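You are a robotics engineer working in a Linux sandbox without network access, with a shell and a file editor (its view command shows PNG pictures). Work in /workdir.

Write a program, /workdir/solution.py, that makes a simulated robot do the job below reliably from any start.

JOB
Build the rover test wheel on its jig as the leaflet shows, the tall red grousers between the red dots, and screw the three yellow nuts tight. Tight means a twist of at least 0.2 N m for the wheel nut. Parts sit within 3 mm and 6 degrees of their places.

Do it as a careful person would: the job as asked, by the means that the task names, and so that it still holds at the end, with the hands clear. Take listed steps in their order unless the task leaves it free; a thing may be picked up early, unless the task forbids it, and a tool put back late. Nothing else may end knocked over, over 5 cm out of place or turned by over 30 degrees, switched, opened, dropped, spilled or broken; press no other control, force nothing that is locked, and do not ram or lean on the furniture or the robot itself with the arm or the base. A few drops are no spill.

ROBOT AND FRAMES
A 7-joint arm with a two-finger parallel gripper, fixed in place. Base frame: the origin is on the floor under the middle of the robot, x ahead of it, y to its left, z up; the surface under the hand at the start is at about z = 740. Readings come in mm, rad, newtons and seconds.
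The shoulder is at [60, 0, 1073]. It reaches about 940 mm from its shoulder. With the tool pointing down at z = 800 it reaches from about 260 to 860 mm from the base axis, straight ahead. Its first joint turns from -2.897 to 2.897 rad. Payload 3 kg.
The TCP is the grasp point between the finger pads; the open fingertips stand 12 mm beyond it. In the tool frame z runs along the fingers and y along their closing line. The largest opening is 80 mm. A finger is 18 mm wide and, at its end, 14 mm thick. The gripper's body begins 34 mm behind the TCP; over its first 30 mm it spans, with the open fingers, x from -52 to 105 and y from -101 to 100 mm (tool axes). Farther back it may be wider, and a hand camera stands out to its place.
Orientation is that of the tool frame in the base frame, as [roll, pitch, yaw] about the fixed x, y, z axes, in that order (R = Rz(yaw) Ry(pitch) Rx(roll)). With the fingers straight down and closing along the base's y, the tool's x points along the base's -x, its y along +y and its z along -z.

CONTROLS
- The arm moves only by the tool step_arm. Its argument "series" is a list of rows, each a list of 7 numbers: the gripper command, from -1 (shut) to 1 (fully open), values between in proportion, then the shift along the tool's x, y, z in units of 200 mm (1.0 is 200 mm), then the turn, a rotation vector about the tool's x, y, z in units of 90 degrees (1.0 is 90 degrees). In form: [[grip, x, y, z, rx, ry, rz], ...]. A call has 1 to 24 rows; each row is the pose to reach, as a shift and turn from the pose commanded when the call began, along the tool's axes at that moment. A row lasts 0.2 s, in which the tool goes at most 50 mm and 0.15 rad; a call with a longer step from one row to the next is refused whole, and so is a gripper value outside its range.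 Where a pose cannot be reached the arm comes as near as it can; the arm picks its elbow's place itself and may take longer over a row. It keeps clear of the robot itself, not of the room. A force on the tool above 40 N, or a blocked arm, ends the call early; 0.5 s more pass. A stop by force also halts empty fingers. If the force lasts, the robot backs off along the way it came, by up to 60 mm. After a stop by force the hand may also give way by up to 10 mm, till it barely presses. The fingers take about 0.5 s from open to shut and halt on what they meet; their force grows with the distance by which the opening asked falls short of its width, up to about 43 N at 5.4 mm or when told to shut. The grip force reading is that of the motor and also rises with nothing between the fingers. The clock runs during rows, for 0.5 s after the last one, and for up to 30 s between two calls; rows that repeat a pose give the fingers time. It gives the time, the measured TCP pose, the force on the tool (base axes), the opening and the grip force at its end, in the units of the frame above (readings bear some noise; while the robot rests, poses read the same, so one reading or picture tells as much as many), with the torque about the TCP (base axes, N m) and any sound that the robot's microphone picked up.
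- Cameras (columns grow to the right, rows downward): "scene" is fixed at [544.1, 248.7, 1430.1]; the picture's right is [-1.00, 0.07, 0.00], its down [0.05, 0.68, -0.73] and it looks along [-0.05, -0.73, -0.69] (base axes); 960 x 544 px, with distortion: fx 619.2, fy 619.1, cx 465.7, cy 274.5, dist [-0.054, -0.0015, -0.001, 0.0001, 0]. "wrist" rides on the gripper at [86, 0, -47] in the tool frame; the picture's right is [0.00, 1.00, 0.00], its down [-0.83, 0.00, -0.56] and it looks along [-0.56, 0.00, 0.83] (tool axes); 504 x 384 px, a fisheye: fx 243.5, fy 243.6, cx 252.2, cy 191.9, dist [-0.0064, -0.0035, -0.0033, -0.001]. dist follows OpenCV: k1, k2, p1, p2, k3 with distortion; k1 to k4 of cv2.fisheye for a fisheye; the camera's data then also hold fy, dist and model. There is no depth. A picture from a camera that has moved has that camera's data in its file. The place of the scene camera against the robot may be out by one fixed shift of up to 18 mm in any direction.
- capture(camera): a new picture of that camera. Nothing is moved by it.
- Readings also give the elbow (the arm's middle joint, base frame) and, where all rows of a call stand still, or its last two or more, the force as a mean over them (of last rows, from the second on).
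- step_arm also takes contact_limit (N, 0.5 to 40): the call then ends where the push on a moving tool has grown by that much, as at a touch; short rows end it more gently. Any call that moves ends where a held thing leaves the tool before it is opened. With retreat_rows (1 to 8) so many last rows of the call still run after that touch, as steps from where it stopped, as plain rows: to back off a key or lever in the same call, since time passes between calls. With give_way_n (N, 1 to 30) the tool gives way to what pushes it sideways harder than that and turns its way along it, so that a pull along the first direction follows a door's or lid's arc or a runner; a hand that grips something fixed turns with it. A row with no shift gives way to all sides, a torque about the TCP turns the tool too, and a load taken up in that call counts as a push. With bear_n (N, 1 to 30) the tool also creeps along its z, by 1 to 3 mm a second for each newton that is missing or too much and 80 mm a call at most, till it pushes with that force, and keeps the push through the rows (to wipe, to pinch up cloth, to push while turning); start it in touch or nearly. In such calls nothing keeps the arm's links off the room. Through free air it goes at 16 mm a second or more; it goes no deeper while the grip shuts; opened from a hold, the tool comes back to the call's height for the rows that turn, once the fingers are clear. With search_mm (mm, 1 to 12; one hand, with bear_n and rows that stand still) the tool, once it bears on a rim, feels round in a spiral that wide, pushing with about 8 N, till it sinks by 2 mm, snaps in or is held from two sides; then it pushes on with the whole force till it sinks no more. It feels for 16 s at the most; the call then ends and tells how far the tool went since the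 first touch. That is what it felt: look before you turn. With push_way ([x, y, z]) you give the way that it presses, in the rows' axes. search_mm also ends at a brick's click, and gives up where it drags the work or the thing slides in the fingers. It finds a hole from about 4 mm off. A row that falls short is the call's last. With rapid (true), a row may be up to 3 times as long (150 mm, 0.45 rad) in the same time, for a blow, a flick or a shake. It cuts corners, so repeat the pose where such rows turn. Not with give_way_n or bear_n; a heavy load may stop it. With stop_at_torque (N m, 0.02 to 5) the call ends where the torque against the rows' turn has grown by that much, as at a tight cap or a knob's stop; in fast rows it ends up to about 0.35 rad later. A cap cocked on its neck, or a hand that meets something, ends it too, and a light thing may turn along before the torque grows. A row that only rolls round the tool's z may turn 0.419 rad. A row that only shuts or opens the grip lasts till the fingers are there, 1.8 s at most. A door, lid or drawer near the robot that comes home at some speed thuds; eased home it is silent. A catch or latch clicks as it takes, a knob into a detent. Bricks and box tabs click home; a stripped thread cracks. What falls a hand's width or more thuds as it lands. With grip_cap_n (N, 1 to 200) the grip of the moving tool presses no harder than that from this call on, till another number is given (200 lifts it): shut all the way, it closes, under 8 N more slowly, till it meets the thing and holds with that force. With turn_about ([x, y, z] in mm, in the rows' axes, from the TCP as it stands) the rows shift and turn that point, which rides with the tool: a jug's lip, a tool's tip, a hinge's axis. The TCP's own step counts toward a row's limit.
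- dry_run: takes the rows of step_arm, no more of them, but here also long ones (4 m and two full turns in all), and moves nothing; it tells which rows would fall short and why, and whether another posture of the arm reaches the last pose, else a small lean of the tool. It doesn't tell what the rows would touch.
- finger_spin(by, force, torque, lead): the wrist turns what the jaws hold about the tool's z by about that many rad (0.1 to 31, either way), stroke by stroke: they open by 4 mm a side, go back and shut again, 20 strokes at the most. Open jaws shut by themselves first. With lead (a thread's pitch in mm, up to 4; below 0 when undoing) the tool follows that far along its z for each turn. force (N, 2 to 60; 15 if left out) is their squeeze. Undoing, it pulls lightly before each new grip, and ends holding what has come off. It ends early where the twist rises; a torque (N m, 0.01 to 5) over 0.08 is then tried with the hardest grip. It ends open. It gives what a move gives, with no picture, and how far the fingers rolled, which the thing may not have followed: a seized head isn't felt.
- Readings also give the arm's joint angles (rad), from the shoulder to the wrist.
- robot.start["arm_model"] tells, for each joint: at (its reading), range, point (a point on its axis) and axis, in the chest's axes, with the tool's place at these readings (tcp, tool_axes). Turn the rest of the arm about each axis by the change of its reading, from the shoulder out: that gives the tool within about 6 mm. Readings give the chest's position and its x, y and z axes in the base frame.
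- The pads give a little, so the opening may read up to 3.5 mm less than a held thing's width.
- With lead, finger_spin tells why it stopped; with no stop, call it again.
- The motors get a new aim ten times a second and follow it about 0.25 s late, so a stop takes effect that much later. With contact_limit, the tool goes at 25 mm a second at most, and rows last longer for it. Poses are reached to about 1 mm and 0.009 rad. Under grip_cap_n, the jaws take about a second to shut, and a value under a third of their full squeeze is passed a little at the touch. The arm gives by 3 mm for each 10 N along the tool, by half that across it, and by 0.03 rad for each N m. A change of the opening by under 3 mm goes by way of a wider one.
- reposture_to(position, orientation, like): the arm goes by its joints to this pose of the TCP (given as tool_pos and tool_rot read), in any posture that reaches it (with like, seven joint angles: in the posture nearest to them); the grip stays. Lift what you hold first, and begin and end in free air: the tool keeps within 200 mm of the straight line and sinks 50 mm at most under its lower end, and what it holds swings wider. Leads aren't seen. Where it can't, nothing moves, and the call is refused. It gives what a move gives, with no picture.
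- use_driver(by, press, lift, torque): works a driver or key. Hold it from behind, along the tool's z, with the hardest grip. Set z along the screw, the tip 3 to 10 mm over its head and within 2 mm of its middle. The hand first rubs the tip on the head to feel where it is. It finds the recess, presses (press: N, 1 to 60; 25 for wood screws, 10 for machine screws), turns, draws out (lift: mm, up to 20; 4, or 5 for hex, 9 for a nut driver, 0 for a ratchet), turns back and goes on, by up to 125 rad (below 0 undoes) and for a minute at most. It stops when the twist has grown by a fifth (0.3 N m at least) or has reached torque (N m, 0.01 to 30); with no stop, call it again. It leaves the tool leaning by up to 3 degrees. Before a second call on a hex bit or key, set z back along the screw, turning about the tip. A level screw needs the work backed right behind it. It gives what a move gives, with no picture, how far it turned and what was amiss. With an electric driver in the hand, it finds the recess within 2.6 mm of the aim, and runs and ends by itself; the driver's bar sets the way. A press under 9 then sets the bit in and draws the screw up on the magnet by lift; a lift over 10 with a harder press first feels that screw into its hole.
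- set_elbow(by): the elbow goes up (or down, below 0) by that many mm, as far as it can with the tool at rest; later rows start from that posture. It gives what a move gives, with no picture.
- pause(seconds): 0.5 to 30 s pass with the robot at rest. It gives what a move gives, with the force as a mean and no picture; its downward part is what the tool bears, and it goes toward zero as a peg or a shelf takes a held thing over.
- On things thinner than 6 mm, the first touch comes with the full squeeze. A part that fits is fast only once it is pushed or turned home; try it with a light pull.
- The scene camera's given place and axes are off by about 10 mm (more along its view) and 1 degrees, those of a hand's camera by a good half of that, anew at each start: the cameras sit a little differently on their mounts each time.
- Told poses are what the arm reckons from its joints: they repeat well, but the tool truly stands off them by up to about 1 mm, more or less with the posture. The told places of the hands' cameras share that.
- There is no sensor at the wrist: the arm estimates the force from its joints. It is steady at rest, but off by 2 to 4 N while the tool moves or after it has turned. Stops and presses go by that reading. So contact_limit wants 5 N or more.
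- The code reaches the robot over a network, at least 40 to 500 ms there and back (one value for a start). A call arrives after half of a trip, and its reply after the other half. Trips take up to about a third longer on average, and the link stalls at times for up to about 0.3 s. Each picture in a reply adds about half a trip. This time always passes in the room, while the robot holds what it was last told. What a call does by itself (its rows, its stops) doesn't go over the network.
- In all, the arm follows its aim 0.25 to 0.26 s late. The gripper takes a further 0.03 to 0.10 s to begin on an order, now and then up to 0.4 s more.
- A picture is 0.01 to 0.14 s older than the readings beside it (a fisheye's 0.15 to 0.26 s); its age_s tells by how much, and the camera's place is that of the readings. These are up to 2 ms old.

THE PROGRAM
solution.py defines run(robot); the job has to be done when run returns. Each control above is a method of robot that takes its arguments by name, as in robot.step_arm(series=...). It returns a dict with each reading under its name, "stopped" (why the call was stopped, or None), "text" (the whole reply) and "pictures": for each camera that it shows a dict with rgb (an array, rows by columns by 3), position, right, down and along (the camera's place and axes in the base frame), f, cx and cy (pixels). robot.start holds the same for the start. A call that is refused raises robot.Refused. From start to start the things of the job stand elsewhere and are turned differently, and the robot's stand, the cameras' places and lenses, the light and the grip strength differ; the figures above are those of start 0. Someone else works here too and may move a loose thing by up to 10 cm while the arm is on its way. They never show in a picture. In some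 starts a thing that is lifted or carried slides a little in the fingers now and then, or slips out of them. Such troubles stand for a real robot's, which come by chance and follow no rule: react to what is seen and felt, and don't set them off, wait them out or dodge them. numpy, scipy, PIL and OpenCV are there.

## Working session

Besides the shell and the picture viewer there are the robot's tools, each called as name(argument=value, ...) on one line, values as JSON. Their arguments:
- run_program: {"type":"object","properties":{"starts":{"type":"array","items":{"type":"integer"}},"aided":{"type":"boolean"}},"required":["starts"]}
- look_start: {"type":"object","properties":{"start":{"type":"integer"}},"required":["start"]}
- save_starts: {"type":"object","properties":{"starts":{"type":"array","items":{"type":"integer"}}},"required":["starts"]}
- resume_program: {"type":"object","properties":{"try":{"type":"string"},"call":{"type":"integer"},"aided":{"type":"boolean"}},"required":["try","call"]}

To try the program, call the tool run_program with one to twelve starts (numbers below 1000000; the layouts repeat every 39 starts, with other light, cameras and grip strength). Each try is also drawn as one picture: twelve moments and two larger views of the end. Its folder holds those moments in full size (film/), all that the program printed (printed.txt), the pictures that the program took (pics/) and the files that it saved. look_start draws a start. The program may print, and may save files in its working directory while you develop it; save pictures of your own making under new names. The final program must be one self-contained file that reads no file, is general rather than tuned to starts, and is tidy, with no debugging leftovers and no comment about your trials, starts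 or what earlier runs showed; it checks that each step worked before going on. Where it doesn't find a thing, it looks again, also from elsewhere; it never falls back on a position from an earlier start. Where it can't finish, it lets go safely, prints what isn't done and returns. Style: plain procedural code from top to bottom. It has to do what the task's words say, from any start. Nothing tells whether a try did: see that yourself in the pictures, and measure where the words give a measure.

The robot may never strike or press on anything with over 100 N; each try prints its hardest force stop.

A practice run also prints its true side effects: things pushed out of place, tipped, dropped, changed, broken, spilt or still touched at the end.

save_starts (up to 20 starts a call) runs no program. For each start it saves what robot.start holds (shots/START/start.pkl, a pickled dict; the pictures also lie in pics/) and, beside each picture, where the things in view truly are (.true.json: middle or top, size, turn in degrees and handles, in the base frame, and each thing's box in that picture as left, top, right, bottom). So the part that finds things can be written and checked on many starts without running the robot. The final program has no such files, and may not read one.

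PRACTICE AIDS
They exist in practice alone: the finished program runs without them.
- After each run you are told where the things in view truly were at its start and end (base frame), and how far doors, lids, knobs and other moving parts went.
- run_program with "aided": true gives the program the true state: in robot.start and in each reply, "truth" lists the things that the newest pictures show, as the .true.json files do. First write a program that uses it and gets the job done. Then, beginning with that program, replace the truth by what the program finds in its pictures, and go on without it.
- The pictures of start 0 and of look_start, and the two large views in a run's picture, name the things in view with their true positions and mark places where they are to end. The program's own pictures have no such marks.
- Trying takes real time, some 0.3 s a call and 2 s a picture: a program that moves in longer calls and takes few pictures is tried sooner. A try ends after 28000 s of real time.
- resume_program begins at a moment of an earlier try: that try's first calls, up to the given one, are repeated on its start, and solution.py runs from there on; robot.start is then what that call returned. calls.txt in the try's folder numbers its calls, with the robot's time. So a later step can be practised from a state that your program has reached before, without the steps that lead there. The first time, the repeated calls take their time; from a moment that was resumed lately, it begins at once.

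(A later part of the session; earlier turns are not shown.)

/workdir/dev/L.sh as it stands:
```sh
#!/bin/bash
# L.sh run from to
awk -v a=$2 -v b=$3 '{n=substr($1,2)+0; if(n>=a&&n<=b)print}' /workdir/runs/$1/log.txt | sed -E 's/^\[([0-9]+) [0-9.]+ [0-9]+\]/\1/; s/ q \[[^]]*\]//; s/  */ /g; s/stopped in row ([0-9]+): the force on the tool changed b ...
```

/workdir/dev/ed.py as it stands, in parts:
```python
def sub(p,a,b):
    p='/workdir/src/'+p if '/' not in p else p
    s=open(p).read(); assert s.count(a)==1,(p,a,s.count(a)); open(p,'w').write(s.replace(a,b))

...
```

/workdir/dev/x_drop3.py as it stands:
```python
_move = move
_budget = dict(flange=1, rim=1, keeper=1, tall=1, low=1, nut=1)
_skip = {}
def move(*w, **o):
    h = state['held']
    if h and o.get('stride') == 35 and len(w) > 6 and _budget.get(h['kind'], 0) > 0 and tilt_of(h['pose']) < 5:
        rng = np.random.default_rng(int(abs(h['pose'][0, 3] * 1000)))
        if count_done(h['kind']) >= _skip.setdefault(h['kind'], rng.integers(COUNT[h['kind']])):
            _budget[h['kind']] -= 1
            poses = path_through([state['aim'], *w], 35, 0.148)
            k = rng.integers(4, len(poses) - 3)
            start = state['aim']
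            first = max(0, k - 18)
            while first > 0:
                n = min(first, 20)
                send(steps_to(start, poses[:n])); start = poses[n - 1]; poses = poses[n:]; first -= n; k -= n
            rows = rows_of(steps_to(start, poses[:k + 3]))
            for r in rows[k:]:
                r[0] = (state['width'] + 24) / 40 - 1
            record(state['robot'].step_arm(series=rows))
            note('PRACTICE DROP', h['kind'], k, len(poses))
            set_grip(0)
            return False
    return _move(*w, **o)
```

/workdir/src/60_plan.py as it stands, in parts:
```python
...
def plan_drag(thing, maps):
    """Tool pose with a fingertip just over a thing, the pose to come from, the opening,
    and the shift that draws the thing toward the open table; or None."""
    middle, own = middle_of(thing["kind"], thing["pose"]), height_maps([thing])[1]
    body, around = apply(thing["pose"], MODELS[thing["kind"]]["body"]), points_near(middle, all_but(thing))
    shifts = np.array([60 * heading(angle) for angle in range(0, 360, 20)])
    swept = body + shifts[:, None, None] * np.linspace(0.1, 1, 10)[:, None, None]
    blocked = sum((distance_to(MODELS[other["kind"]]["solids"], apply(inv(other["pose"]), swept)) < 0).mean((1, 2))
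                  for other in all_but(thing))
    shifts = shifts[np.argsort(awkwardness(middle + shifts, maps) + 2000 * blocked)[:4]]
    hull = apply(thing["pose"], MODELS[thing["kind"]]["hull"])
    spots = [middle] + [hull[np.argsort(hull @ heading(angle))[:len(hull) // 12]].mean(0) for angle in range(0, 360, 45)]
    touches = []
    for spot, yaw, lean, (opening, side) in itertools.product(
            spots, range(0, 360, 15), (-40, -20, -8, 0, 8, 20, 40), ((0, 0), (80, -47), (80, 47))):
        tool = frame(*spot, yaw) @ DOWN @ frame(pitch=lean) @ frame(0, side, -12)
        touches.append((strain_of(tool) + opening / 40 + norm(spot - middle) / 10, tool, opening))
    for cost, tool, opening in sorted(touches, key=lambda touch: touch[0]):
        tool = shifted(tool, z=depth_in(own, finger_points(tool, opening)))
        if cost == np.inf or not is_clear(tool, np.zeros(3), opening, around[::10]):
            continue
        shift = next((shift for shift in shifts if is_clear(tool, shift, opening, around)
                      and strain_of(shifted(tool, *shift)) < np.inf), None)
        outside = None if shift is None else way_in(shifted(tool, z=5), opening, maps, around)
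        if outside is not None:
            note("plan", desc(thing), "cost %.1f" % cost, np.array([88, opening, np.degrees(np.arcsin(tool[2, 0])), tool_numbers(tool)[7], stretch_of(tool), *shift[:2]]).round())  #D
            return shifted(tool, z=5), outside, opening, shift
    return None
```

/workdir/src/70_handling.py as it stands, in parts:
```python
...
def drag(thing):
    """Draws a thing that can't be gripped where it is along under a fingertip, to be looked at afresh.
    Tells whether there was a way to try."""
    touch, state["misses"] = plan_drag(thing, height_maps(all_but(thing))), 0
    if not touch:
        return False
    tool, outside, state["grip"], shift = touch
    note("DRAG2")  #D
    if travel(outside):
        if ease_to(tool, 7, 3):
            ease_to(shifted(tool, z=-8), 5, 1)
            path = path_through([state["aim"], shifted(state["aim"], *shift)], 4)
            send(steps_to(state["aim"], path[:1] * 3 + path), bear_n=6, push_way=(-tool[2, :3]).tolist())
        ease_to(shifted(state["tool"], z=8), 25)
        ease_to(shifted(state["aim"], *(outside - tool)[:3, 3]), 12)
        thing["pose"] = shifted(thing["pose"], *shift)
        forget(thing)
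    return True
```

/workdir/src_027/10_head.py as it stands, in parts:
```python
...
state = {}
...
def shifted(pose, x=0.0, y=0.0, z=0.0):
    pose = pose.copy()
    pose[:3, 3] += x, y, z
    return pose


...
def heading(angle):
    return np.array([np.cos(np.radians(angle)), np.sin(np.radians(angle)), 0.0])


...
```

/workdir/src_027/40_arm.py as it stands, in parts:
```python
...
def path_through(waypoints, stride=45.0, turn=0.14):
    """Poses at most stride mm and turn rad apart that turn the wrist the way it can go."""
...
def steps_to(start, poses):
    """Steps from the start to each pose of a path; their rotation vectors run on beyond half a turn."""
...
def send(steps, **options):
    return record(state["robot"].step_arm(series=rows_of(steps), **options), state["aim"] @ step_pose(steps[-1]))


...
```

```bash
cd /workdir; for d in runs/028_*; do s=$(basename $d); echo "== $s $(tail -1 $d/log.txt | cut -d']' -f1)"; grep -E "plan|close|DRAG|PRACT|limit" $d/log.txt | cut -c1-150; done; grep -A8 DRAG2 runs/028_start16/log.txt | cut -c1-220 | head -20
```

```text
== 028_start16 [249 670.1 711
[22 43.3 75] plan keeper [257.68 740.33 747.93] yaw 26.1 tilt 0.1 q 0.00 cost 0.0 [  88.    0.   -0. -123.  685.  -10.  -59.]
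[22 43.3 75] DRAG2
[49 121.8 145] close keeper [246.7  682.89 747.08] yaw 25.9 tilt 0.7 q 0.82 pitch 1
[49 121.8 148] plan low [634.82 498.98 767.11] yaw 43.5 tilt 0.0 q 0.00 cost -0.1 [  3.  16.  -0. -45. 688.]
[58 143.7 165] PRACTICE DROP low 6 29
[79 194.6 228] close low [591.36 485.84 767.91] yaw 64.8 tilt 0.1 q 0.47 pitch 0
[79 194.6 235] plan low [591.36 485.84 767.91] yaw 64.8 tilt 0.1 q 0.00 cost 0.0 [ 88.   0.  -0. -90. 635. -46. -39.]
[79 194.6 235] DRAG2
[104 272.6 315] close low [567.93 458.67 758.42] yaw -69.2 tilt 90.4 q 0.44 pitch -89
[113 297.2 341] close low [590.51 294.86 758.95] yaw -147.5 tilt 90.0 q 0.13 pitch -90
[113 297.2 347] plan low [567.93 458.67 758.42] yaw -69.2 tilt 90.4 q 0.00 cost 0.0 [ 88.   0.  -0.  45. 602. -46. -39.]
[113 297.2 347] DRAG2
[138 378.9 423] close low [613.55 327.37 755.21] yaw 174.6 tilt 83.7 q 0.12 pitch -82
[147 402.7 448] close low [591.6  298.95 760.56] yaw -41.2 tilt 85.5 q 0.14 pitch 85
[165 457.8 508] close low [532.56 428.2  758.11] yaw -45.9 tilt 90.0 q 0.46 pitch -90
[165 457.8 513] plan nut [449.44 398.26 758.54] yaw 0.0 tilt 0.0 q 0.00 cost -0.2 [ 25.  38.   0. -49. 478.]
[174 482.9 526] PRACTICE DROP nut 7 12
[195 525.1 570] close nut [377.55 410.04 752.1 ] yaw 0.3 tilt 0.0 q 0.48 pitch 0
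[195 525.1 574] plan nut [377.55 410.04 752.1 ] yaw 0.3 tilt 0.0 q 0.00 cost 0.0 [  88.    0.   -0. -100.  440.  -56.  -21.]
[195 525.1 574] DRAG2
[221 593.0 638] close nut [352.97 397.63 750.19] yaw -139.6 tilt 72.0 q 0.55 pitch 71
[221 593.0 642] plan nut [352.97 397.63 750.19] yaw -139.6 tilt 72.0 q 0.00 cost 0.0 [  88.    0.   -0. -102.  415.  -60.    0.]
[221 593.0 642] DRAG2
[246 656.6 702] close nut [325.54 392.77 751.86] yaw 179.8 tilt 180.0 q 0.55 pitch 0
== 028_start18 [243 638.0 640
[43 102.3 126] close rim [122.44 465.96 764.18] yaw 55.6 tilt 0.2 q 0.80 pitch 0
[43 102.3 131] plan keeper [391.35 815.79 747.97] yaw 115.2 tilt 0.1 q 0.00 cost 5.4 [ 88.   0. -40. -40. 702. -46. -39.]
[43 102.3 131] DRAG2
[72 181.9 199] close keeper [385.24 810.33 747.57] yaw -5.2 tilt 0.3 q 0.88 pitch 0
[72 181.9 202] plan low [657.81 447.92 767.47] yaw 63.3 tilt 0.1 q 0.00 cost -0.1 [  3.  16.   0. -22. 673.]
[82 209.0 221] PRACTICE DROP low 18 24
[105 262.4 289] close low [303.9  545.71 761.47] yaw -162.5 tilt 0.1 q 0.56 pitch -0
[105 262.4 295] plan low [303.9  545.71 761.47] yaw -162.5 tilt 0.1 q 0.00 cost 0.0 [  88.    0.   -0. -114.  515.  -30.   52.]
[105 262.4 295] DRAG2
[133 350.0 371] close low [299.05 556.98 742.76] yaw -163.2 tilt 90.0 q 0.59 pitch 9
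[133 350.0 377] plan low [299.05 556.98 742.76] yaw -163.2 tilt 90.0 q 0.00 cost 0.0 [  88.    0.   -0. -115.  529.  -30.   52.]
[133 350.0 377] DRAG2
[138 374.3 386]     . [291.5, 573.4, 763.0] F [-0.1, -0.4, 0.6] op 0.0 0.3 q [ 1.1  0.7  0.1  1.9 -0.1  0.5  1.3] stopped in row 10: the force on the 
[160 430.8 449] close low [288.78 573.9  742.74] yaw -163.3 tilt 90.2 q 0.60 pitch 10
[160 430.8 453] plan nut [509.74 297.31 758.63] yaw -0.0 tilt 0.0 q 0.00 cost -0.2 [ 25.  38.   0. -96. 461.]
[169 457.2 467] PRACTICE DROP nut 8 20
[190 498.6 509] close nut [413.09 409.38 751.81] yaw -177.4 tilt 0.0 q 0.53 pitch 0
[190 498.6 512] plan nut [413.09 409.38 751.81] yaw -177.4 tilt 0.0 q 0.00 cost 0.0 [ 88.   0.  -0. -97. 461. -46.  39.]
[190 498.6 512] DRAG2
[215 562.6 570] close nut [373.55 443.8  752.18] yaw 178.2 tilt 3.3 q 0.53 pitch 3
[215 562.6 574] plan nut [373.55 443.8  752.18] yaw 178.2 tilt 3.3 q 0.00 cost 0.0 [  88.    0.   -0. -103.  464.  -56.   21.]
[215 562.6 574] DRAG2
[220 582.1 586]     . [362.2, 448.2, 778.2] F [-0.1, 0.2, 0.4] op 0.0 0.0 q [ 1.5  0.6 -0.4  2.2  0.5  0.5  0.6] stopped in row 8: the force on the to
[240 625.1 632] close nut [365.62 447.2  752.33] yaw 1.0 tilt 0.0 q 0.49 pitch 0
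== 028_start3 [213 570.4 582
[22 44.5 74] plan keeper [-268.23  698.28  749.04] yaw 47.9 tilt 0.0 q 0.00 cost 0.0 [  88.    0.   -0. -133.  690.   60.    0.]
[22 44.5 74] DRAG2
[49 123.1 148] close keeper [-208.69  699.56  748.72] yaw 167.8 tilt 0.6 q 0.87 pitch -1
[49 123.1 151] plan low [244.02 717.29 767.82] yaw 84.7 tilt 0.1 q 0.00 cost -0.0 [  3.  16.   0. -39. 668.]
[58 146.7 168] PRACTICE DROP low 11 21
[79 197.4 228] close low [ 60.39 559.86 746.63] yaw 84.1 tilt 90.0 q 0.62 pitch -12
[79 197.4 235] plan low [ 60.39 559.86 746.63] yaw 84.1 tilt 90.0 q 0.00 cost 0.0 [  88.    0.   -0. -123.  483.   10.  -59.]
[79 197.4 235] DRAG2
[105 281.7 318] close low [ 68.79 509.77 744.26] yaw 88.4 tilt 90.0 q 0.58 pitch 9
[105 281.7 325] plan low [ 68.79 509.77 744.26] yaw 88.4 tilt 90.0 q 0.00 cost 0.0 [  88.    0.   -0. -122.  434.  -10.  -59.]
[105 281.7 325] DRAG2
[130 361.0 400] close low [ 59.08 460.61 743.48] yaw 87.2 tilt 90.0 q 0.60 pitch 9
[130 361.0 405] plan nut [ 97.64 529.37 758.57] yaw 0.0 tilt 0.0 q 0.00 cost -0.2 [  25.   38.    0. -104.  453.]
[139 385.1 418] PRACTICE DROP nut 8 12
[160 427.7 457] close nut [ 67.82 556.73 750.66] yaw 29.9 tilt 70.3 q 0.62 pitch 70
[160 427.7 460] plan nut [ 67.82 556.73 750.66] yaw 29.9 tilt 70.3 q 0.00 cost 0.0 [ 88.   0.  -0. -77. 477. -10. -59.]
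[160 427.7 460] DRAG2
[185 492.7 514] close nut [ 74.88 545.17 751.93] yaw -91.9 tilt 90.4 q 0.60 pitch 84
[185 492.7 517] plan nut [ 74.88 545.17 751.93] yaw -91.9 tilt 90.4 q 0.00 cost 0.0 [  88.    0.   -0. -121.  466.  -30.  -52.]
[185 492.7 517] DRAG2
[210 558.7 575] close nut [ 69.46 533.03 750.76] yaw -19.4 tilt 70.1 q 0.60 pitch 70
[22 43.3 75] DRAG2
[23 61.9 79]     . [257.3, 740.6, 854.4] F [0.5, -1.7, -0.4] op 0.0 17.8 q [ 1.3  1.  -0.   1.1  0.   1.   1.3]  
[24 66.9 83]     . [257.1, 740.5, 789.9] F [0.3, -0.8, 1.7] op 0.0 17.8 q [ 1.3  1.1 -0.   1.1  0.   1.   1.3]  
[25 69.0 85]     . [257.2, 740.9, 772.6] F [0.9, 1.8, -2.0] op 0.0 17.8 q [ 1.3  1.1 -0.   1.1  0.   0.9  1.3]  
[26 71.2 87]     . [257.7, 740.3, 769.7] F [-1.3, -0.5, 1.2] op 0.0 18.0 q [ 1.3  1.1 -0.   1.1  0.   0.9  1.3] stopped in row 8: the force on the tool changed by as much as was asked; the commanded pose now lies on the 
[27 75.4 93]     . [247.0, 681.8, 769.4] F [-1.5, -0.3, 5.3] op 0.0 17.5 q [ 1.3  0.9 -0.   1.5  0.1  0.7  1.3]  
[28 76.6 95]     . [246.9, 681.0, 774.2] F [-0.6, 1.3, 0.3] op 0.0 17.5 q [ 1.3  0.9 -0.   1.5  0.   0.7  1.3]  
[29 80.9 99]     . [247.2, 681.6, 857.6] F [0.8, -1.5, 0.1] op 0.0 17.5 q [ 1.3  0.7 -0.   1.5  0.   0.9  1.3]  
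[29 80.9 99] LOST keeper [247.27 681.24 747.93] yaw 26.1 tilt 0.1 q 0.00
--
[79 194.6 235] DRAG2
[80 208.0 238]     . [591.5, 486.4, 886.9] F [2.4, 1.6, -0.2] op 0.0 26.3 q [ 0.9  0.7 -0.2  1.5  0.2  1.   0.7]  
[81 213.1 241]     . [591.3, 485.3, 822.6] F [-1.5, -2.4, 1.4] op 0.0 26.6 q [ 0.9  0.8 -0.2  1.4  0.2  0.9  0.6]  
[82 214.9 242]     . [591.5, 485.7, 807.5] F [1.9, 1.8, -0.5] op 0.0 26.8 q [ 0.9  0.9 -0.2  1.4  0.2  0.8  0.6]  
[83 217.4 245]     . [591.8, 485.7, 803.1] F [-2.0, -1.1, -0.2] op 0.0 26.1 q [ 0.9  0.9 -0.2  1.4  0.2  0.8  0.6] stopped in row 10: the force on the tool changed by as much as was asked; the commanded pose now lies on 
[84 221.7 252]     . [545.5, 446.8, 797.7] F [-0.7, -0.4, 0.4] op 0.0 25.9 q [ 0.9  0.7 -0.2  1.8  0.2  0.7  0.6]  
[85 222.9 253]     . [545.8, 446.9, 805.6] F [0.5, -0.6, -1.6] op 0.0 26.2 q [ 0.9  0.7 -0.2  1.8  0.2  0.7  0.6]  
[86 227.2 256]     . [545.9, 446.9, 885.9] F [-1.2, 0.0, 0.4] op 0.0 26.3 q [ 0.9  0.6 -0.2  1.8  0.1  0.8  0.7]  
[86 227.2 256] LOST low [545.4  447.27 767.91] yaw 64.8 tilt 0.1 q 0.00
--
```

```bash
cd /workdir && dev/L.sh 028_start18 44 50 330 | grep " \. "; dev/L.sh 028_start18 134 140 330 | grep " \. ";  dev/L.sh 028_start18 216 222 330 | grep " \. "; dev/L.sh 028_start3 81 85 330 | grep " \. "
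```

```text
44 . [276.4 636.3 942.6] F [1.3 -0.5 -0.4] op 0.0 14.0 
45 . [369.6 735.5 803.3] F [0.3 -0.8 -0.1] op 0.0 14.0 
46 . [385.4 795.3 781.2] F [-0.3 0.3 2.1] op 0.0 13.5 
47 . [389.9 808.3 776.4] F [-0.7 0.2 -0.4] op 0.0 13.9 
48 . [389.3 808.8 772.3] F [-0.3 -2.1 0.5] op 0.0 13.2 TOUCH r8 
49 . [344.5 769.8 762.7] F [2.5 2.3 7.0] op 0.0 13.6 
50 . [343.1 769.8 766.5] F [0.0 -1.5 -0.5] op 0.0 13.4 
134 . [298.4 556.8 847.3] F [1.9 -1.4 0.2] op 0.0 16.4 
135 . [298.3 556.9 781.2] F [-1.9 0.7 1.4] op 0.0 16.5 
136 . [299.2 556.9 766.8] F [-0.5 0.8 0.0] op 0.0 16.2 
137 . [299.3 557.7 762.3] F [0.9 -0.4 -0.5] op 0.0 17.0 TOUCH r9 
138 . [291.5 573.4 763.0] F [-0.1 -0.4 0.6] op 0.0 0.3 stopped in row 10: the force on the tool passed its limit at 40 N (the readings are from after the stop); the commanded pose is now the measured one {'stops so far': '1 the hardest at 40 N'}
139 . [291.1 573.2 770.3] F [0.5 0.2 -0.5] op 0.0 0.1 {'stops so far': '1 the hardest at 40 N'}
140 . [291.6 573.2 850.9] F [0.4 0.1 -0.2] op 0.0 0.2 {'stops so far': '1 the hardest at 40 N'}
216 . [374.2 443.5 862.3] F [-0.5 -0.4 0.7] op 0.0 17.2 {'stops so far': '1 the hardest at 40 N'}
217 . [373.6 444.0 797.0] F [1.3 0.1 0.6] op 0.0 17.1 {'stops so far': '1 the hardest at 40 N'}
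218 . [373.3 443.8 782.4] F [-2.0 -0.7 -0.1] op 0.0 17.4 {'stops so far': '1 the hardest at 40 N'}
219 . [373.1 444.0 778.3] F [0.2 0.5 -0.1] op 0.0 17.5 TOUCH r8 {'stops so far': '1 the hardest at 40 N'}
220 . [362.2 448.2 778.2] F [-0.1 0.2 0.4] op 0.0 0.0 stopped in row 8: the force on the tool passed its limit at 40 N (the readings are from after the stop); the commanded pose is now the measured one {'stops so far': '2 the hardest at 40 N'}
221 . [362.3 448.1 786.5] F [0.9 1.5 -0.4] op 0.0 0.1 {'stops so far': '2 the hardest at 40 N'}
222 . [362.2 448.4 866.1] F [-0.2 -1.5 -0.3] op 0.0 0.0 {'stops so far': '2 the hardest at 40 N'}
81 . [61.4 560.3 848.3] F [1.5 -1.7 0.1] op 0.0 24.7 
82 . [61.0 559.8 782.4] F [-0.2 0.2 2.7] op 0.0 25.3 
83 . [61.0 560.1 767.2] F [-0.3 -0.4 0.7] op 0.0 25.1 
84 . [60.3 559.3 763.5] F [1.1 0.5 -0.9] op 0.0 25.1 TOUCH r9 
85 . [69.0 502.5 762.3] F [-1.8 5.4 5.7] op 0.0 25.0 
```

```bash
cd /workdir && python3 - <<'E'
exec(open('dev/ed.py').read())
sub('70_handling.py','''            path = path_through([state["aim"], shifted(state["aim"], *shift)], 4)
            send(steps_to(state["aim"], path[:1] * 3 + path), bear_n=6, push_way=(-tool[2, :3]).tolist())
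''','''            pressing = shifted(tool, z=state["tool"][2, 3] - tool[2, 3] - 2.5)
            move(pressing, shifted(pressing, *shift), stride=4, contact_limit=20)
''')
sub('60_plan.py','''    spots = [middle] + [hull[np.argsort(hull @ heading(angle))[:len(hull) // 12]].mean(0) for angle in range(0, 360, 45)]
''','''    spots = [hull[np.argsort(hull @ heading(angle))[:len(hull) // 12]].mean(0) for angle in range(0, 360, 45)]
    spots += [0.6 * spot + 0.4 * middle for spot in spots[::2]]
''')
E
python3 dev/build.py dev/x_drop3.py
```

```text
1741 lines
```

run_program(starts=[18,15,8,20,13,2,10,33], aided=true)

```text
start 18: the program ran to its end; ended at 1935 s after 831 calls; force stops 0; side effects: none; picture: runs/029_start18/film.png
truly, at the start (base frame, mm): hub flange middle [331.0, 406.0, 752.0], turned 37.0 degrees; slotted rim middle [122.0, 467.0, 765.0], turned -155.0 degrees; tall grouser middle [553.0, 358.0, 768.0], turned 63.0 degrees; low grouser middle [504.0, 377.0, 768.0], turned 63.0 degrees; low grouser middle [596.0, 329.0, 768.0], turned 63.0 degrees; tall grouser middle [630.0, 393.0, 768.0], turned 63.0 degrees; low grouser middle [535.0, 436.0, 768.0], turned 63.0 degrees; low grouser middle [581.0, 412.0, 768.0], turned 63.0 degrees; tall grouser middle [568.0, 501.0, 768.0], turned 63.0 degrees; low grouser middle [612.0, 472.0, 768.0], turned 63.0 degrees; low grouser middle [658.0, 448.0, 768.0], turned 63.0 degrees; keeper disc middle [393.0, 818.0, 748.0], turned 145.0 degrees; wheel nut middle [464.0, 328.0, 759.0], turned -84.0 degrees; wheel nut middle [509.0, 298.0, 759.0], turned -95.0 degrees; wheel nut middle [580.0, 250.0, 759.0], turned 11.0 degrees
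truly, at the end (base frame, mm): slotted rim middle [439.0, 532.0, 803.0], turned -45.0 degrees; tall grouser middle [375.0, 550.0, 805.0], turned 165.0 degrees; low grouser middle [404.0, 583.0, 805.0], turned 124.0 degrees; low grouser middle [413.0, 476.0, 805.0], turned -117.0 degrees; tall grouser middle [487.0, 579.0, 805.0], turned 46.0 degrees; low grouser middle [490.0, 495.0, 805.0], turned -36.0 degrees; low grouser middle [384.0, 506.0, 805.0], turned -156.0 degrees; tall grouser middle [456.0, 466.0, 805.0], turned -75.0 degrees; low grouser middle [501.0, 536.0, 805.0], turned 5.0 degrees; low grouser middle [446.0, 593.0, 805.0], turned 80.0 degrees; keeper disc middle [440.0, 532.0, 836.0], turned -44.0 degrees; wheel nut middle [448.0, 501.0, 845.0], turned -58.0 degrees; wheel nut middle [462.0, 554.0, 845.0], turned -62.0 degrees; wheel nut middle [409.0, 540.0, 845.0], turned -80.0 degrees; wheel leaflet middle [678.0, 680.0, 873.0], turned -49.0 degrees; parts board middle [566.0, 383.0, 748.0], turned -27.0 degrees
The wheel is built and its three nuts are tight.

start 15: the program ran to its end; ended at 1980 s after 868 calls; force stops 1, the hardest at 40 N; side effects: none; picture: runs/029_start15/film.png
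truly, at the start (base frame, mm): hub flange middle [512.0, 659.0, 752.0], turned -158.0 degrees; slotted rim middle [372.0, 397.0, 765.0], turned -24.0 degrees; tall grouser middle [693.0, 325.0, 768.0], turned 40.0 degrees; low grouser middle [655.0, 362.0, 768.0], turned 40.0 degrees; low grouser middle [722.0, 282.0, 768.0], turned 40.0 degrees; tall grouser middle [778.0, 329.0, 768.0], turned 40.0 degrees; low grouser middle [707.0, 405.0, 768.0], turned 40.0 degrees; low grouser middle [740.0, 365.0, 768.0], turned 40.0 degrees; tall grouser middle [762.0, 451.0, 768.0], turned 40.0 degrees; low grouser middle [791.0, 408.0, 768.0], turned 40.0 degrees; low grouser middle [825.0, 368.0, 768.0], turned 40.0 degrees; keeper disc middle [427.0, 776.0, 748.0], turned -33.0 degrees; wheel nut middle [599.0, 319.0, 759.0], turned 130.0 degrees; wheel nut middle [650.0, 282.0, 759.0], turned -180.0 degrees; wheel nut middle [670.0, 234.0, 759.0], turned 130.0 degrees
truly, at the end (base frame, mm): hub flange middle [274.0, 412.0, 752.0], turned -115.0 degrees; slotted rim middle [376.0, 395.0, 765.0], turned -23.0 degrees; tall grouser middle [693.0, 325.0, 768.0], turned 40.0 degrees; low grouser middle [655.0, 362.0, 768.0], turned 40.0 degrees; low grouser middle [722.0, 282.0, 768.0], turned 40.0 degrees; tall grouser middle [778.0, 329.0, 768.0], turned 40.0 degrees; low grouser middle [707.0, 405.0, 768.0], turned 40.0 degrees; low grouser middle [740.0, 365.0, 768.0], turned 40.0 degrees; tall grouser middle [762.0, 451.0, 768.0], turned 40.0 degrees; low grouser middle [791.0, 408.0, 768.0], turned 40.0 degrees; low grouser middle [825.0, 368.0, 768.0], turned 40.0 degrees; keeper disc middle [427.0, 776.0, 748.0], turned -33.0 degrees; wheel nut middle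 [599.0, 319.0, 759.0], turned 130.0 degrees; wheel nut middle [650.0, 282.0, 759.0], turned -180.0 degrees; wheel nut middle [670.0, 234.0, 759.0], turned 130.0 degrees; wheel leaflet middle [768.0, 697.0, 873.0], turned -45.0 degrees
Not done: 1 of 1 hub flange
Not done: 1 of 1 slotted rim
Not done: 3 of 3 tall grousers
Not done: 6 of 6 low grousers
Not done: 1 of 1 keeper disc
Not done: 3 of 3 tight wheel nuts

start 8: the program ran to its end; ended at 1938 s after 832 calls; force stops 0; side effects: none; picture: runs/029_start8/film.png
truly, at the start (base frame, mm): hub flange middle [556.0, 669.0, 752.0], turned 63.0 degrees; slotted rim middle [375.0, 401.0, 765.0], turned 44.0 degrees; tall grouser middle [595.0, 365.0, 768.0], turned 46.0 degrees; low grouser middle [553.0, 397.0, 768.0], turned 46.0 degrees; low grouser middle [628.0, 325.0, 768.0], turned 46.0 degrees; tall grouser middle [678.0, 378.0, 768.0], turned 46.0 degrees; low grouser middle [599.0, 446.0, 768.0], turned 46.0 degrees; low grouser middle [637.0, 410.0, 768.0], turned 46.0 degrees; tall grouser middle [649.0, 498.0, 768.0], turned 46.0 degrees; low grouser middle [683.0, 458.0, 768.0], turned 46.0 degrees; low grouser middle [721.0, 422.0, 768.0], turned 46.0 degrees; keeper disc middle [412.0, 763.0, 748.0], turned -157.0 degrees; wheel nut middle [484.0, 348.0, 759.0], turned 136.0 degrees; wheel nut middle [542.0, 310.0, 759.0], turned 136.0 degrees; wheel nut middle [582.0, 272.0, 759.0], turned 136.0 degrees
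truly, at the end (base frame, mm): slotted rim middle [475.0, 567.0, 803.0], turned 75.0 degrees; tall grouser middle [522.0, 615.0, 805.0], turned 45.0 degrees; low grouser middle [439.0, 618.0, 805.0], turned 126.0 degrees; low grouser middle [449.0, 511.0, 805.0], turned -115.0 degrees; tall grouser middle [410.0, 584.0, 805.0], turned 165.0 degrees; low grouser middle [419.0, 541.0, 805.0], turned -154.0 degrees; low grouser middle [525.0, 532.0, 805.0], turned -34.0 degrees; tall grouser middle [492.0, 502.0, 805.0], turned -75.0 degrees; low grouser middle [479.0, 629.0, 805.0], turned 85.0 degrees; low grouser middle [536.0, 573.0, 805.0], turned 6.0 degrees; keeper disc middle [474.0, 567.0, 836.0], turned -165.0 degrees; wheel nut middle [498.0, 590.0, 845.0], turned 136.0 degrees; wheel nut middle [444.0, 575.0, 845.0], turned 35.0 degrees; wheel nut middle [483.0, 536.0, 845.0], turned 90.0 degrees; wheel leaflet middle [694.0, 790.0, 873.0], turned -44.0 degrees; parts board middle [614.0, 386.0, 748.0], turned -43.0 degrees
The wheel is built and its three nuts are tight.

start 20: the program ran to its end; ended at 1453 s after 671 calls; force stops 1, the hardest at 55 N; side effects: none; picture: runs/029_start20/film.png
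truly, at the start (base frame, mm): hub flange middle [769.0, 234.0, 752.0], turned 4.0 degrees; slotted rim middle [450.0, 353.0, 765.0], turned 96.0 degrees; tall grouser middle [543.0, 87.0, 768.0], turned 1.0 degrees; low grouser middle [536.0, 139.0, 768.0], turned 1.0 degrees; low grouser middle [538.0, 35.0, 768.0], turned 1.0 degrees; tall grouser middle [611.0, 36.0, 768.0], turned 1.0 degrees; low grouser middle [603.0, 140.0, 768.0], turned 1.0 degrees; low grouser middle [604.0, 88.0, 768.0], turned 1.0 degrees; tall grouser middle [676.0, 142.0, 768.0], turned 1.0 degrees; low grouser middle [671.0, 89.0, 768.0], turned 1.0 degrees; low grouser middle [672.0, 37.0, 768.0], turned 1.0 degrees; keeper disc middle [722.0, 517.0, 748.0], turned -112.0 degrees; wheel nut middle [465.0, 141.0, 759.0], turned 91.0 degrees; wheel nut middle [466.0, 86.0, 759.0], turned 91.0 degrees; wheel nut middle [483.0, 16.0, 759.0], turned 56.0 degrees; sample tin middle [552.0, -143.0, 757.0], turned -102.0 degrees
truly, at the end (base frame, mm): slotted rim middle [637.0, 316.0, 803.0], turned 30.0 degrees; tall grouser middle [602.0, 258.0, 805.0], turned -120.0 degrees; low grouser middle [684.0, 276.0, 805.0], turned -40.0 degrees; low grouser middle [647.0, 255.0, 805.0], turned -80.0 degrees; tall grouser middle [604.0, 375.0, 805.0], turned 120.0 degrees; low grouser middle [647.0, 376.0, 805.0], turned 82.0 degrees; low grouser middle [579.0, 338.0, 805.0], turned 160.0 degrees; tall grouser middle [704.0, 316.0, 805.0], turned 0.0 degrees; low grouser middle [684.0, 355.0, 805.0], turned 40.0 degrees; low grouser middle [578.0, 295.0, 805.0], turned -160.0 degrees; keeper disc middle [637.0, 316.0, 836.0], turned 30.0 degrees; wheel nut middle [669.0, 315.0, 845.0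], turned 59.0 degrees; wheel nut middle [621.0, 343.0, 845.0], turned -72.0 degrees; wheel nut middle [621.0, 288.0, 845.0], turned -16.0 degrees; wheel leaflet middle [946.0, 280.0, 873.0], turned -92.0 degrees; parts board middle [571.0, 88.0, 748.0], turned -89.0 degrees
The wheel is built and its three nuts are tight.

start 13: the program ran to its end; ended at 469 s after 242 calls; force stops 0; side effects: none; picture: runs/029_start13/film.png
truly, at the start (base frame, mm): hub flange middle [602.0, 637.0, 752.0], turned -40.0 degrees; slotted rim middle [334.0, 428.0, 765.0], turned 134.0 degrees; tall grouser middle [633.0, 341.0, 768.0], turned 46.0 degrees; low grouser middle [591.0, 373.0, 768.0], turned 46.0 degrees; low grouser middle [667.0, 301.0, 768.0], turned 46.0 degrees; tall grouser middle [717.0, 354.0, 768.0], turned 46.0 degrees; low grouser middle [638.0, 422.0, 768.0], turned 46.0 degrees; low grouser middle [675.0, 386.0, 768.0], turned 46.0 degrees; tall grouser middle [688.0, 474.0, 768.0], turned 46.0 degrees; low grouser middle [722.0, 434.0, 768.0], turned 46.0 degrees; low grouser middle [759.0, 398.0, 768.0], turned 46.0 degrees; keeper disc middle [401.0, 740.0, 748.0], turned -67.0 degrees; wheel nut middle [540.0, 324.0, 759.0], turned 136.0 degrees; wheel nut middle [567.0, 277.0, 759.0], turned 46.0 degrees; wheel nut middle [620.0, 248.0, 759.0], turned 136.0 degrees; sample tin middle [774.0, 148.0, 757.0], turned -57.0 degrees
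truly, at the end (base frame, mm): hub flange middle [510.0, 532.0, 782.0], turned -165.0 degrees; slotted rim middle [510.0, 532.0, 803.0], turned -164.0 degrees; tall grouser middle [557.0, 580.0, 805.0], turned 46.0 degrees; low grouser middle [591.0, 373.0, 768.0], turned 46.0 degrees; low grouser middle [667.0, 301.0, 768.0], turned 46.0 degrees; tall grouser middle [444.0, 548.0, 805.0], turned 166.0 degrees; low grouser middle [638.0, 422.0, 768.0], turned 46.0 degrees; low grouser middle [675.0, 386.0, 768.0], turned 46.0 degrees; tall grouser middle [597.0, 600.0, 743.0], turned 7.0 degrees; low grouser middle [722.0, 434.0, 768.0], turned 46.0 degrees; low grouser middle [759.0, 398.0, 768.0], turned 46.0 degrees; keeper disc middle [401.0, 740.0, 748.0], turned -67.0 degrees; wheel nut middle [540.0, 324.0, 759.0], turned 136.0 degrees; wheel nut middle [567.0, 277.0, 759.0], turned 46.0 degrees; wheel nut middle [620.0, 248.0, 759.0], turned 136.0 degrees; wheel leaflet middle [756.0, 720.0, 873.0], turned -45.0 degrees
Not done: 1 of 3 tall grousers
Not done: 6 of 6 low grousers
Not done: 1 of 1 keeper disc
Not done: 3 of 3 tight wheel nuts

start 2: the program ran to its end; ended at 1631 s after 836 calls; force stops 1, the hardest at 40 N; side effects: none; picture: runs/029_start2/film.png
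truly, at the start (base frame, mm): hub flange middle [557.0, 599.0, 752.0], turned -126.0 degrees; slotted rim middle [360.0, 365.0, 765.0], turned 67.0 degrees; tall grouser middle [588.0, 309.0, 768.0], turned 50.0 degrees; low grouser middle [544.0, 338.0, 768.0], turned 50.0 degrees; low grouser middle [624.0, 271.0, 768.0], turned 50.0 degrees; tall grouser middle [671.0, 326.0, 768.0], turned 50.0 degrees; low grouser middle [588.0, 389.0, 768.0], turned 50.0 degrees; low grouser middle [627.0, 356.0, 768.0], turned 50.0 degrees; tall grouser middle [634.0, 445.0, 768.0], turned 50.0 degrees; low grouser middle [671.0, 407.0, 768.0], turned 50.0 degrees; low grouser middle [710.0, 373.0, 768.0], turned 50.0 degrees; keeper disc middle [362.0, 677.0, 748.0], turned 10.0 degrees; wheel nut middle [496.0, 286.0, 759.0], turned 140.0 degrees; wheel nut middle [538.0, 250.0, 759.0], turned 140.0 degrees; wheel nut middle [576.0, 227.0, 759.0], turned 150.0 degrees; sample tin middle [677.0, 175.0, 757.0], turned -38.0 degrees
truly, at the end (base frame, mm): slotted rim middle [476.0, 496.0, 803.0], turned -45.0 degrees; tall grouser middle [523.0, 544.0, 805.0], turned 45.0 degrees; low grouser middle [420.0, 470.0, 805.0], turned -155.0 degrees; low grouser middle [450.0, 439.0, 805.0], turned -115.0 degrees; tall grouser middle [494.0, 431.0, 805.0], turned -75.0 degrees; low grouser middle [538.0, 502.0, 805.0], turned 7.0 degrees; low grouser middle [527.0, 461.0, 805.0], turned -35.0 degrees; tall grouser middle [411.0, 513.0, 805.0], turned 165.0 degrees; low grouser middle [481.0, 558.0, 805.0], turned 86.0 degrees; low grouser middle [440.0, 546.0, 805.0], turned 126.0 degrees; keeper disc middle [476.0, 496.0, 836.0], turned 75.0 degrees; wheel nut middle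 [498.0, 519.0, 845.0], turned 81.0 degrees; wheel nut middle [444.0, 505.0, 845.0], turned -161.0 degrees; wheel nut middle [483.0, 465.0, 845.0], turned -87.0 degrees; wheel leaflet middle [689.0, 710.0, 873.0], turned -45.0 degrees; parts board middle [606.0, 331.0, 748.0], turned -40.0 degrees
The wheel is built and its three nuts are tight.

start 10: the program ran to its end; ended at 1753 s after 810 calls; force stops 0; side effects: none; picture: runs/029_start10/film.png
truly, at the start (base frame, mm): hub flange middle [30.0, 776.0, 752.0], turned 12.0 degrees; slotted rim middle [-21.0, 449.0, 765.0], turned -38.0 degrees; tall grouser middle [188.0, 627.0, 768.0], turned 84.0 degrees; low grouser middle [135.0, 626.0, 768.0], turned 84.0 degrees; low grouser middle [239.0, 616.0, 768.0], turned 84.0 degrees; tall grouser middle [246.0, 688.0, 768.0], turned 84.0 degrees; low grouser middle [142.0, 693.0, 768.0], turned 84.0 degrees; low grouser middle [194.0, 688.0, 768.0], turned 84.0 degrees; tall grouser middle [149.0, 765.0, 768.0], turned 84.0 degrees; low grouser middle [200.0, 754.0, 768.0], turned 84.0 degrees; low grouser middle [252.0, 749.0, 768.0], turned 84.0 degrees; keeper disc middle [-164.0, 710.0, 748.0], turned 0.0 degrees; wheel nut middle [125.0, 556.0, 759.0], turned 174.0 degrees; wheel nut middle [184.0, 570.0, 759.0], turned 31.0 degrees; wheel nut middle [235.0, 545.0, 759.0], turned 174.0 degrees; parts board middle [191.0, 655.0, 748.0], turned -6.0 degrees
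truly, at the end (base frame, mm): hub flange middle [-239.0, 786.0, 752.0], turned 82.0 degrees; slotted rim middle [-21.0, 449.0, 765.0], turned -38.0 degrees; tall grouser middle [188.0, 627.0, 768.0], turned 84.0 degrees; low grouser middle [135.0, 626.0, 768.0], turned 84.0 degrees; low grouser middle [239.0, 616.0, 768.0], turned 84.0 degrees; tall grouser middle [246.0, 688.0, 768.0], turned 84.0 degrees; low grouser middle [142.0, 693.0, 768.0], turned 84.0 degrees; low grouser middle [194.0, 688.0, 768.0], turned 84.0 degrees; tall grouser middle [149.0, 765.0, 768.0], turned 84.0 degrees; low grouser middle [200.0, 754.0, 768.0], turned 84.0 degrees; low grouser middle [252.0, 749.0, 768.0], turned 84.0 degrees; keeper disc middle [-164.0, 710.0, 748.0], turned 0.0 degrees; wheel nut middle [125.0, 556.0, 759.0], turned 174.0 degrees; wheel nut middle [184.0, 570.0, 759.0], turned 31.0 degrees; wheel nut middle [235.0, 545.0, 759.0], turned 174.0 degrees; wheel leaflet middle [-24.0, 945.0, 873.0], turned 0.0 degrees
Not done: 1 of 1 hub flange
Not done: 1 of 1 slotted rim
Not done: 3 of 3 tall grousers
Not done: 6 of 6 low grousers
Not done: 1 of 1 keeper disc
Not done: 3 of 3 tight wheel nuts

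start 33: the program ran to its end; ended at 1796 s after 824 calls; force stops 0; side effects: none; picture: runs/029_start33/film.png
truly, at the start (base frame, mm): hub flange middle [117.0, 776.0, 752.0], turned -105.0 degrees; slotted rim middle [147.0, 465.0, 765.0], turned 69.0 degrees; tall grouser middle [371.0, 537.0, 768.0], turned 85.0 degrees; low grouser middle [319.0, 536.0, 768.0], turned 85.0 degrees; low grouser middle [422.0, 528.0, 768.0], turned 85.0 degrees; tall grouser middle [428.0, 600.0, 768.0], turned 85.0 degrees; low grouser middle [324.0, 603.0, 768.0], turned 85.0 degrees; low grouser middle [376.0, 598.0, 768.0], turned 85.0 degrees; tall grouser middle [330.0, 675.0, 768.0], turned 85.0 degrees; low grouser middle [381.0, 665.0, 768.0], turned 85.0 degrees; low grouser middle [433.0, 661.0, 768.0], turned 85.0 degrees; keeper disc middle [-76.0, 653.0, 748.0], turned -10.0 degrees; wheel nut middle [310.0, 466.0, 759.0], turned 175.0 degrees; wheel nut middle [365.0, 461.0, 759.0], turned 175.0 degrees; wheel nut middle [420.0, 457.0, 759.0], turned 175.0 degrees
truly, at the end (base frame, mm): hub flange middle [112.0, 788.0, 752.0], turned 61.0 degrees; slotted rim middle [147.0, 465.0, 765.0], turned 69.0 degrees; tall grouser middle [371.0, 537.0, 768.0], turned 85.0 degrees; low grouser middle [319.0, 536.0, 768.0], turned 85.0 degrees; low grouser middle [422.0, 528.0, 768.0], turned 85.0 degrees; tall grouser middle [428.0, 600.0, 768.0], turned 85.0 degrees; low grouser middle [324.0, 603.0, 768.0], turned 85.0 degrees; low grouser middle [376.0, 598.0, 768.0], turned 85.0 degrees; tall grouser middle [330.0, 675.0, 768.0], turned 85.0 degrees; low grouser middle [381.0, 665.0, 768.0], turned 85.0 degrees; low grouser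 middle [433.0, 661.0, 768.0], turned 85.0 degrees; keeper disc middle [-76.0, 653.0, 748.0], turned -10.0 degrees; wheel nut middle [310.0, 466.0, 759.0], turned 175.0 degrees; wheel nut middle [365.0, 461.0, 759.0], turned 175.0 degrees; wheel nut middle [420.0, 457.0, 759.0], turned 175.0 degrees; wheel leaflet middle [197.0, 942.0, 873.0], turned 0.0 degrees
Not done: 1 of 1 hub flange
Not done: 1 of 1 slotted rim
Not done: 3 of 3 tall grousers
Not done: 6 of 6 low grousers
Not done: 1 of 1 keeper disc
Not done: 3 of 3 tight wheel nuts
```

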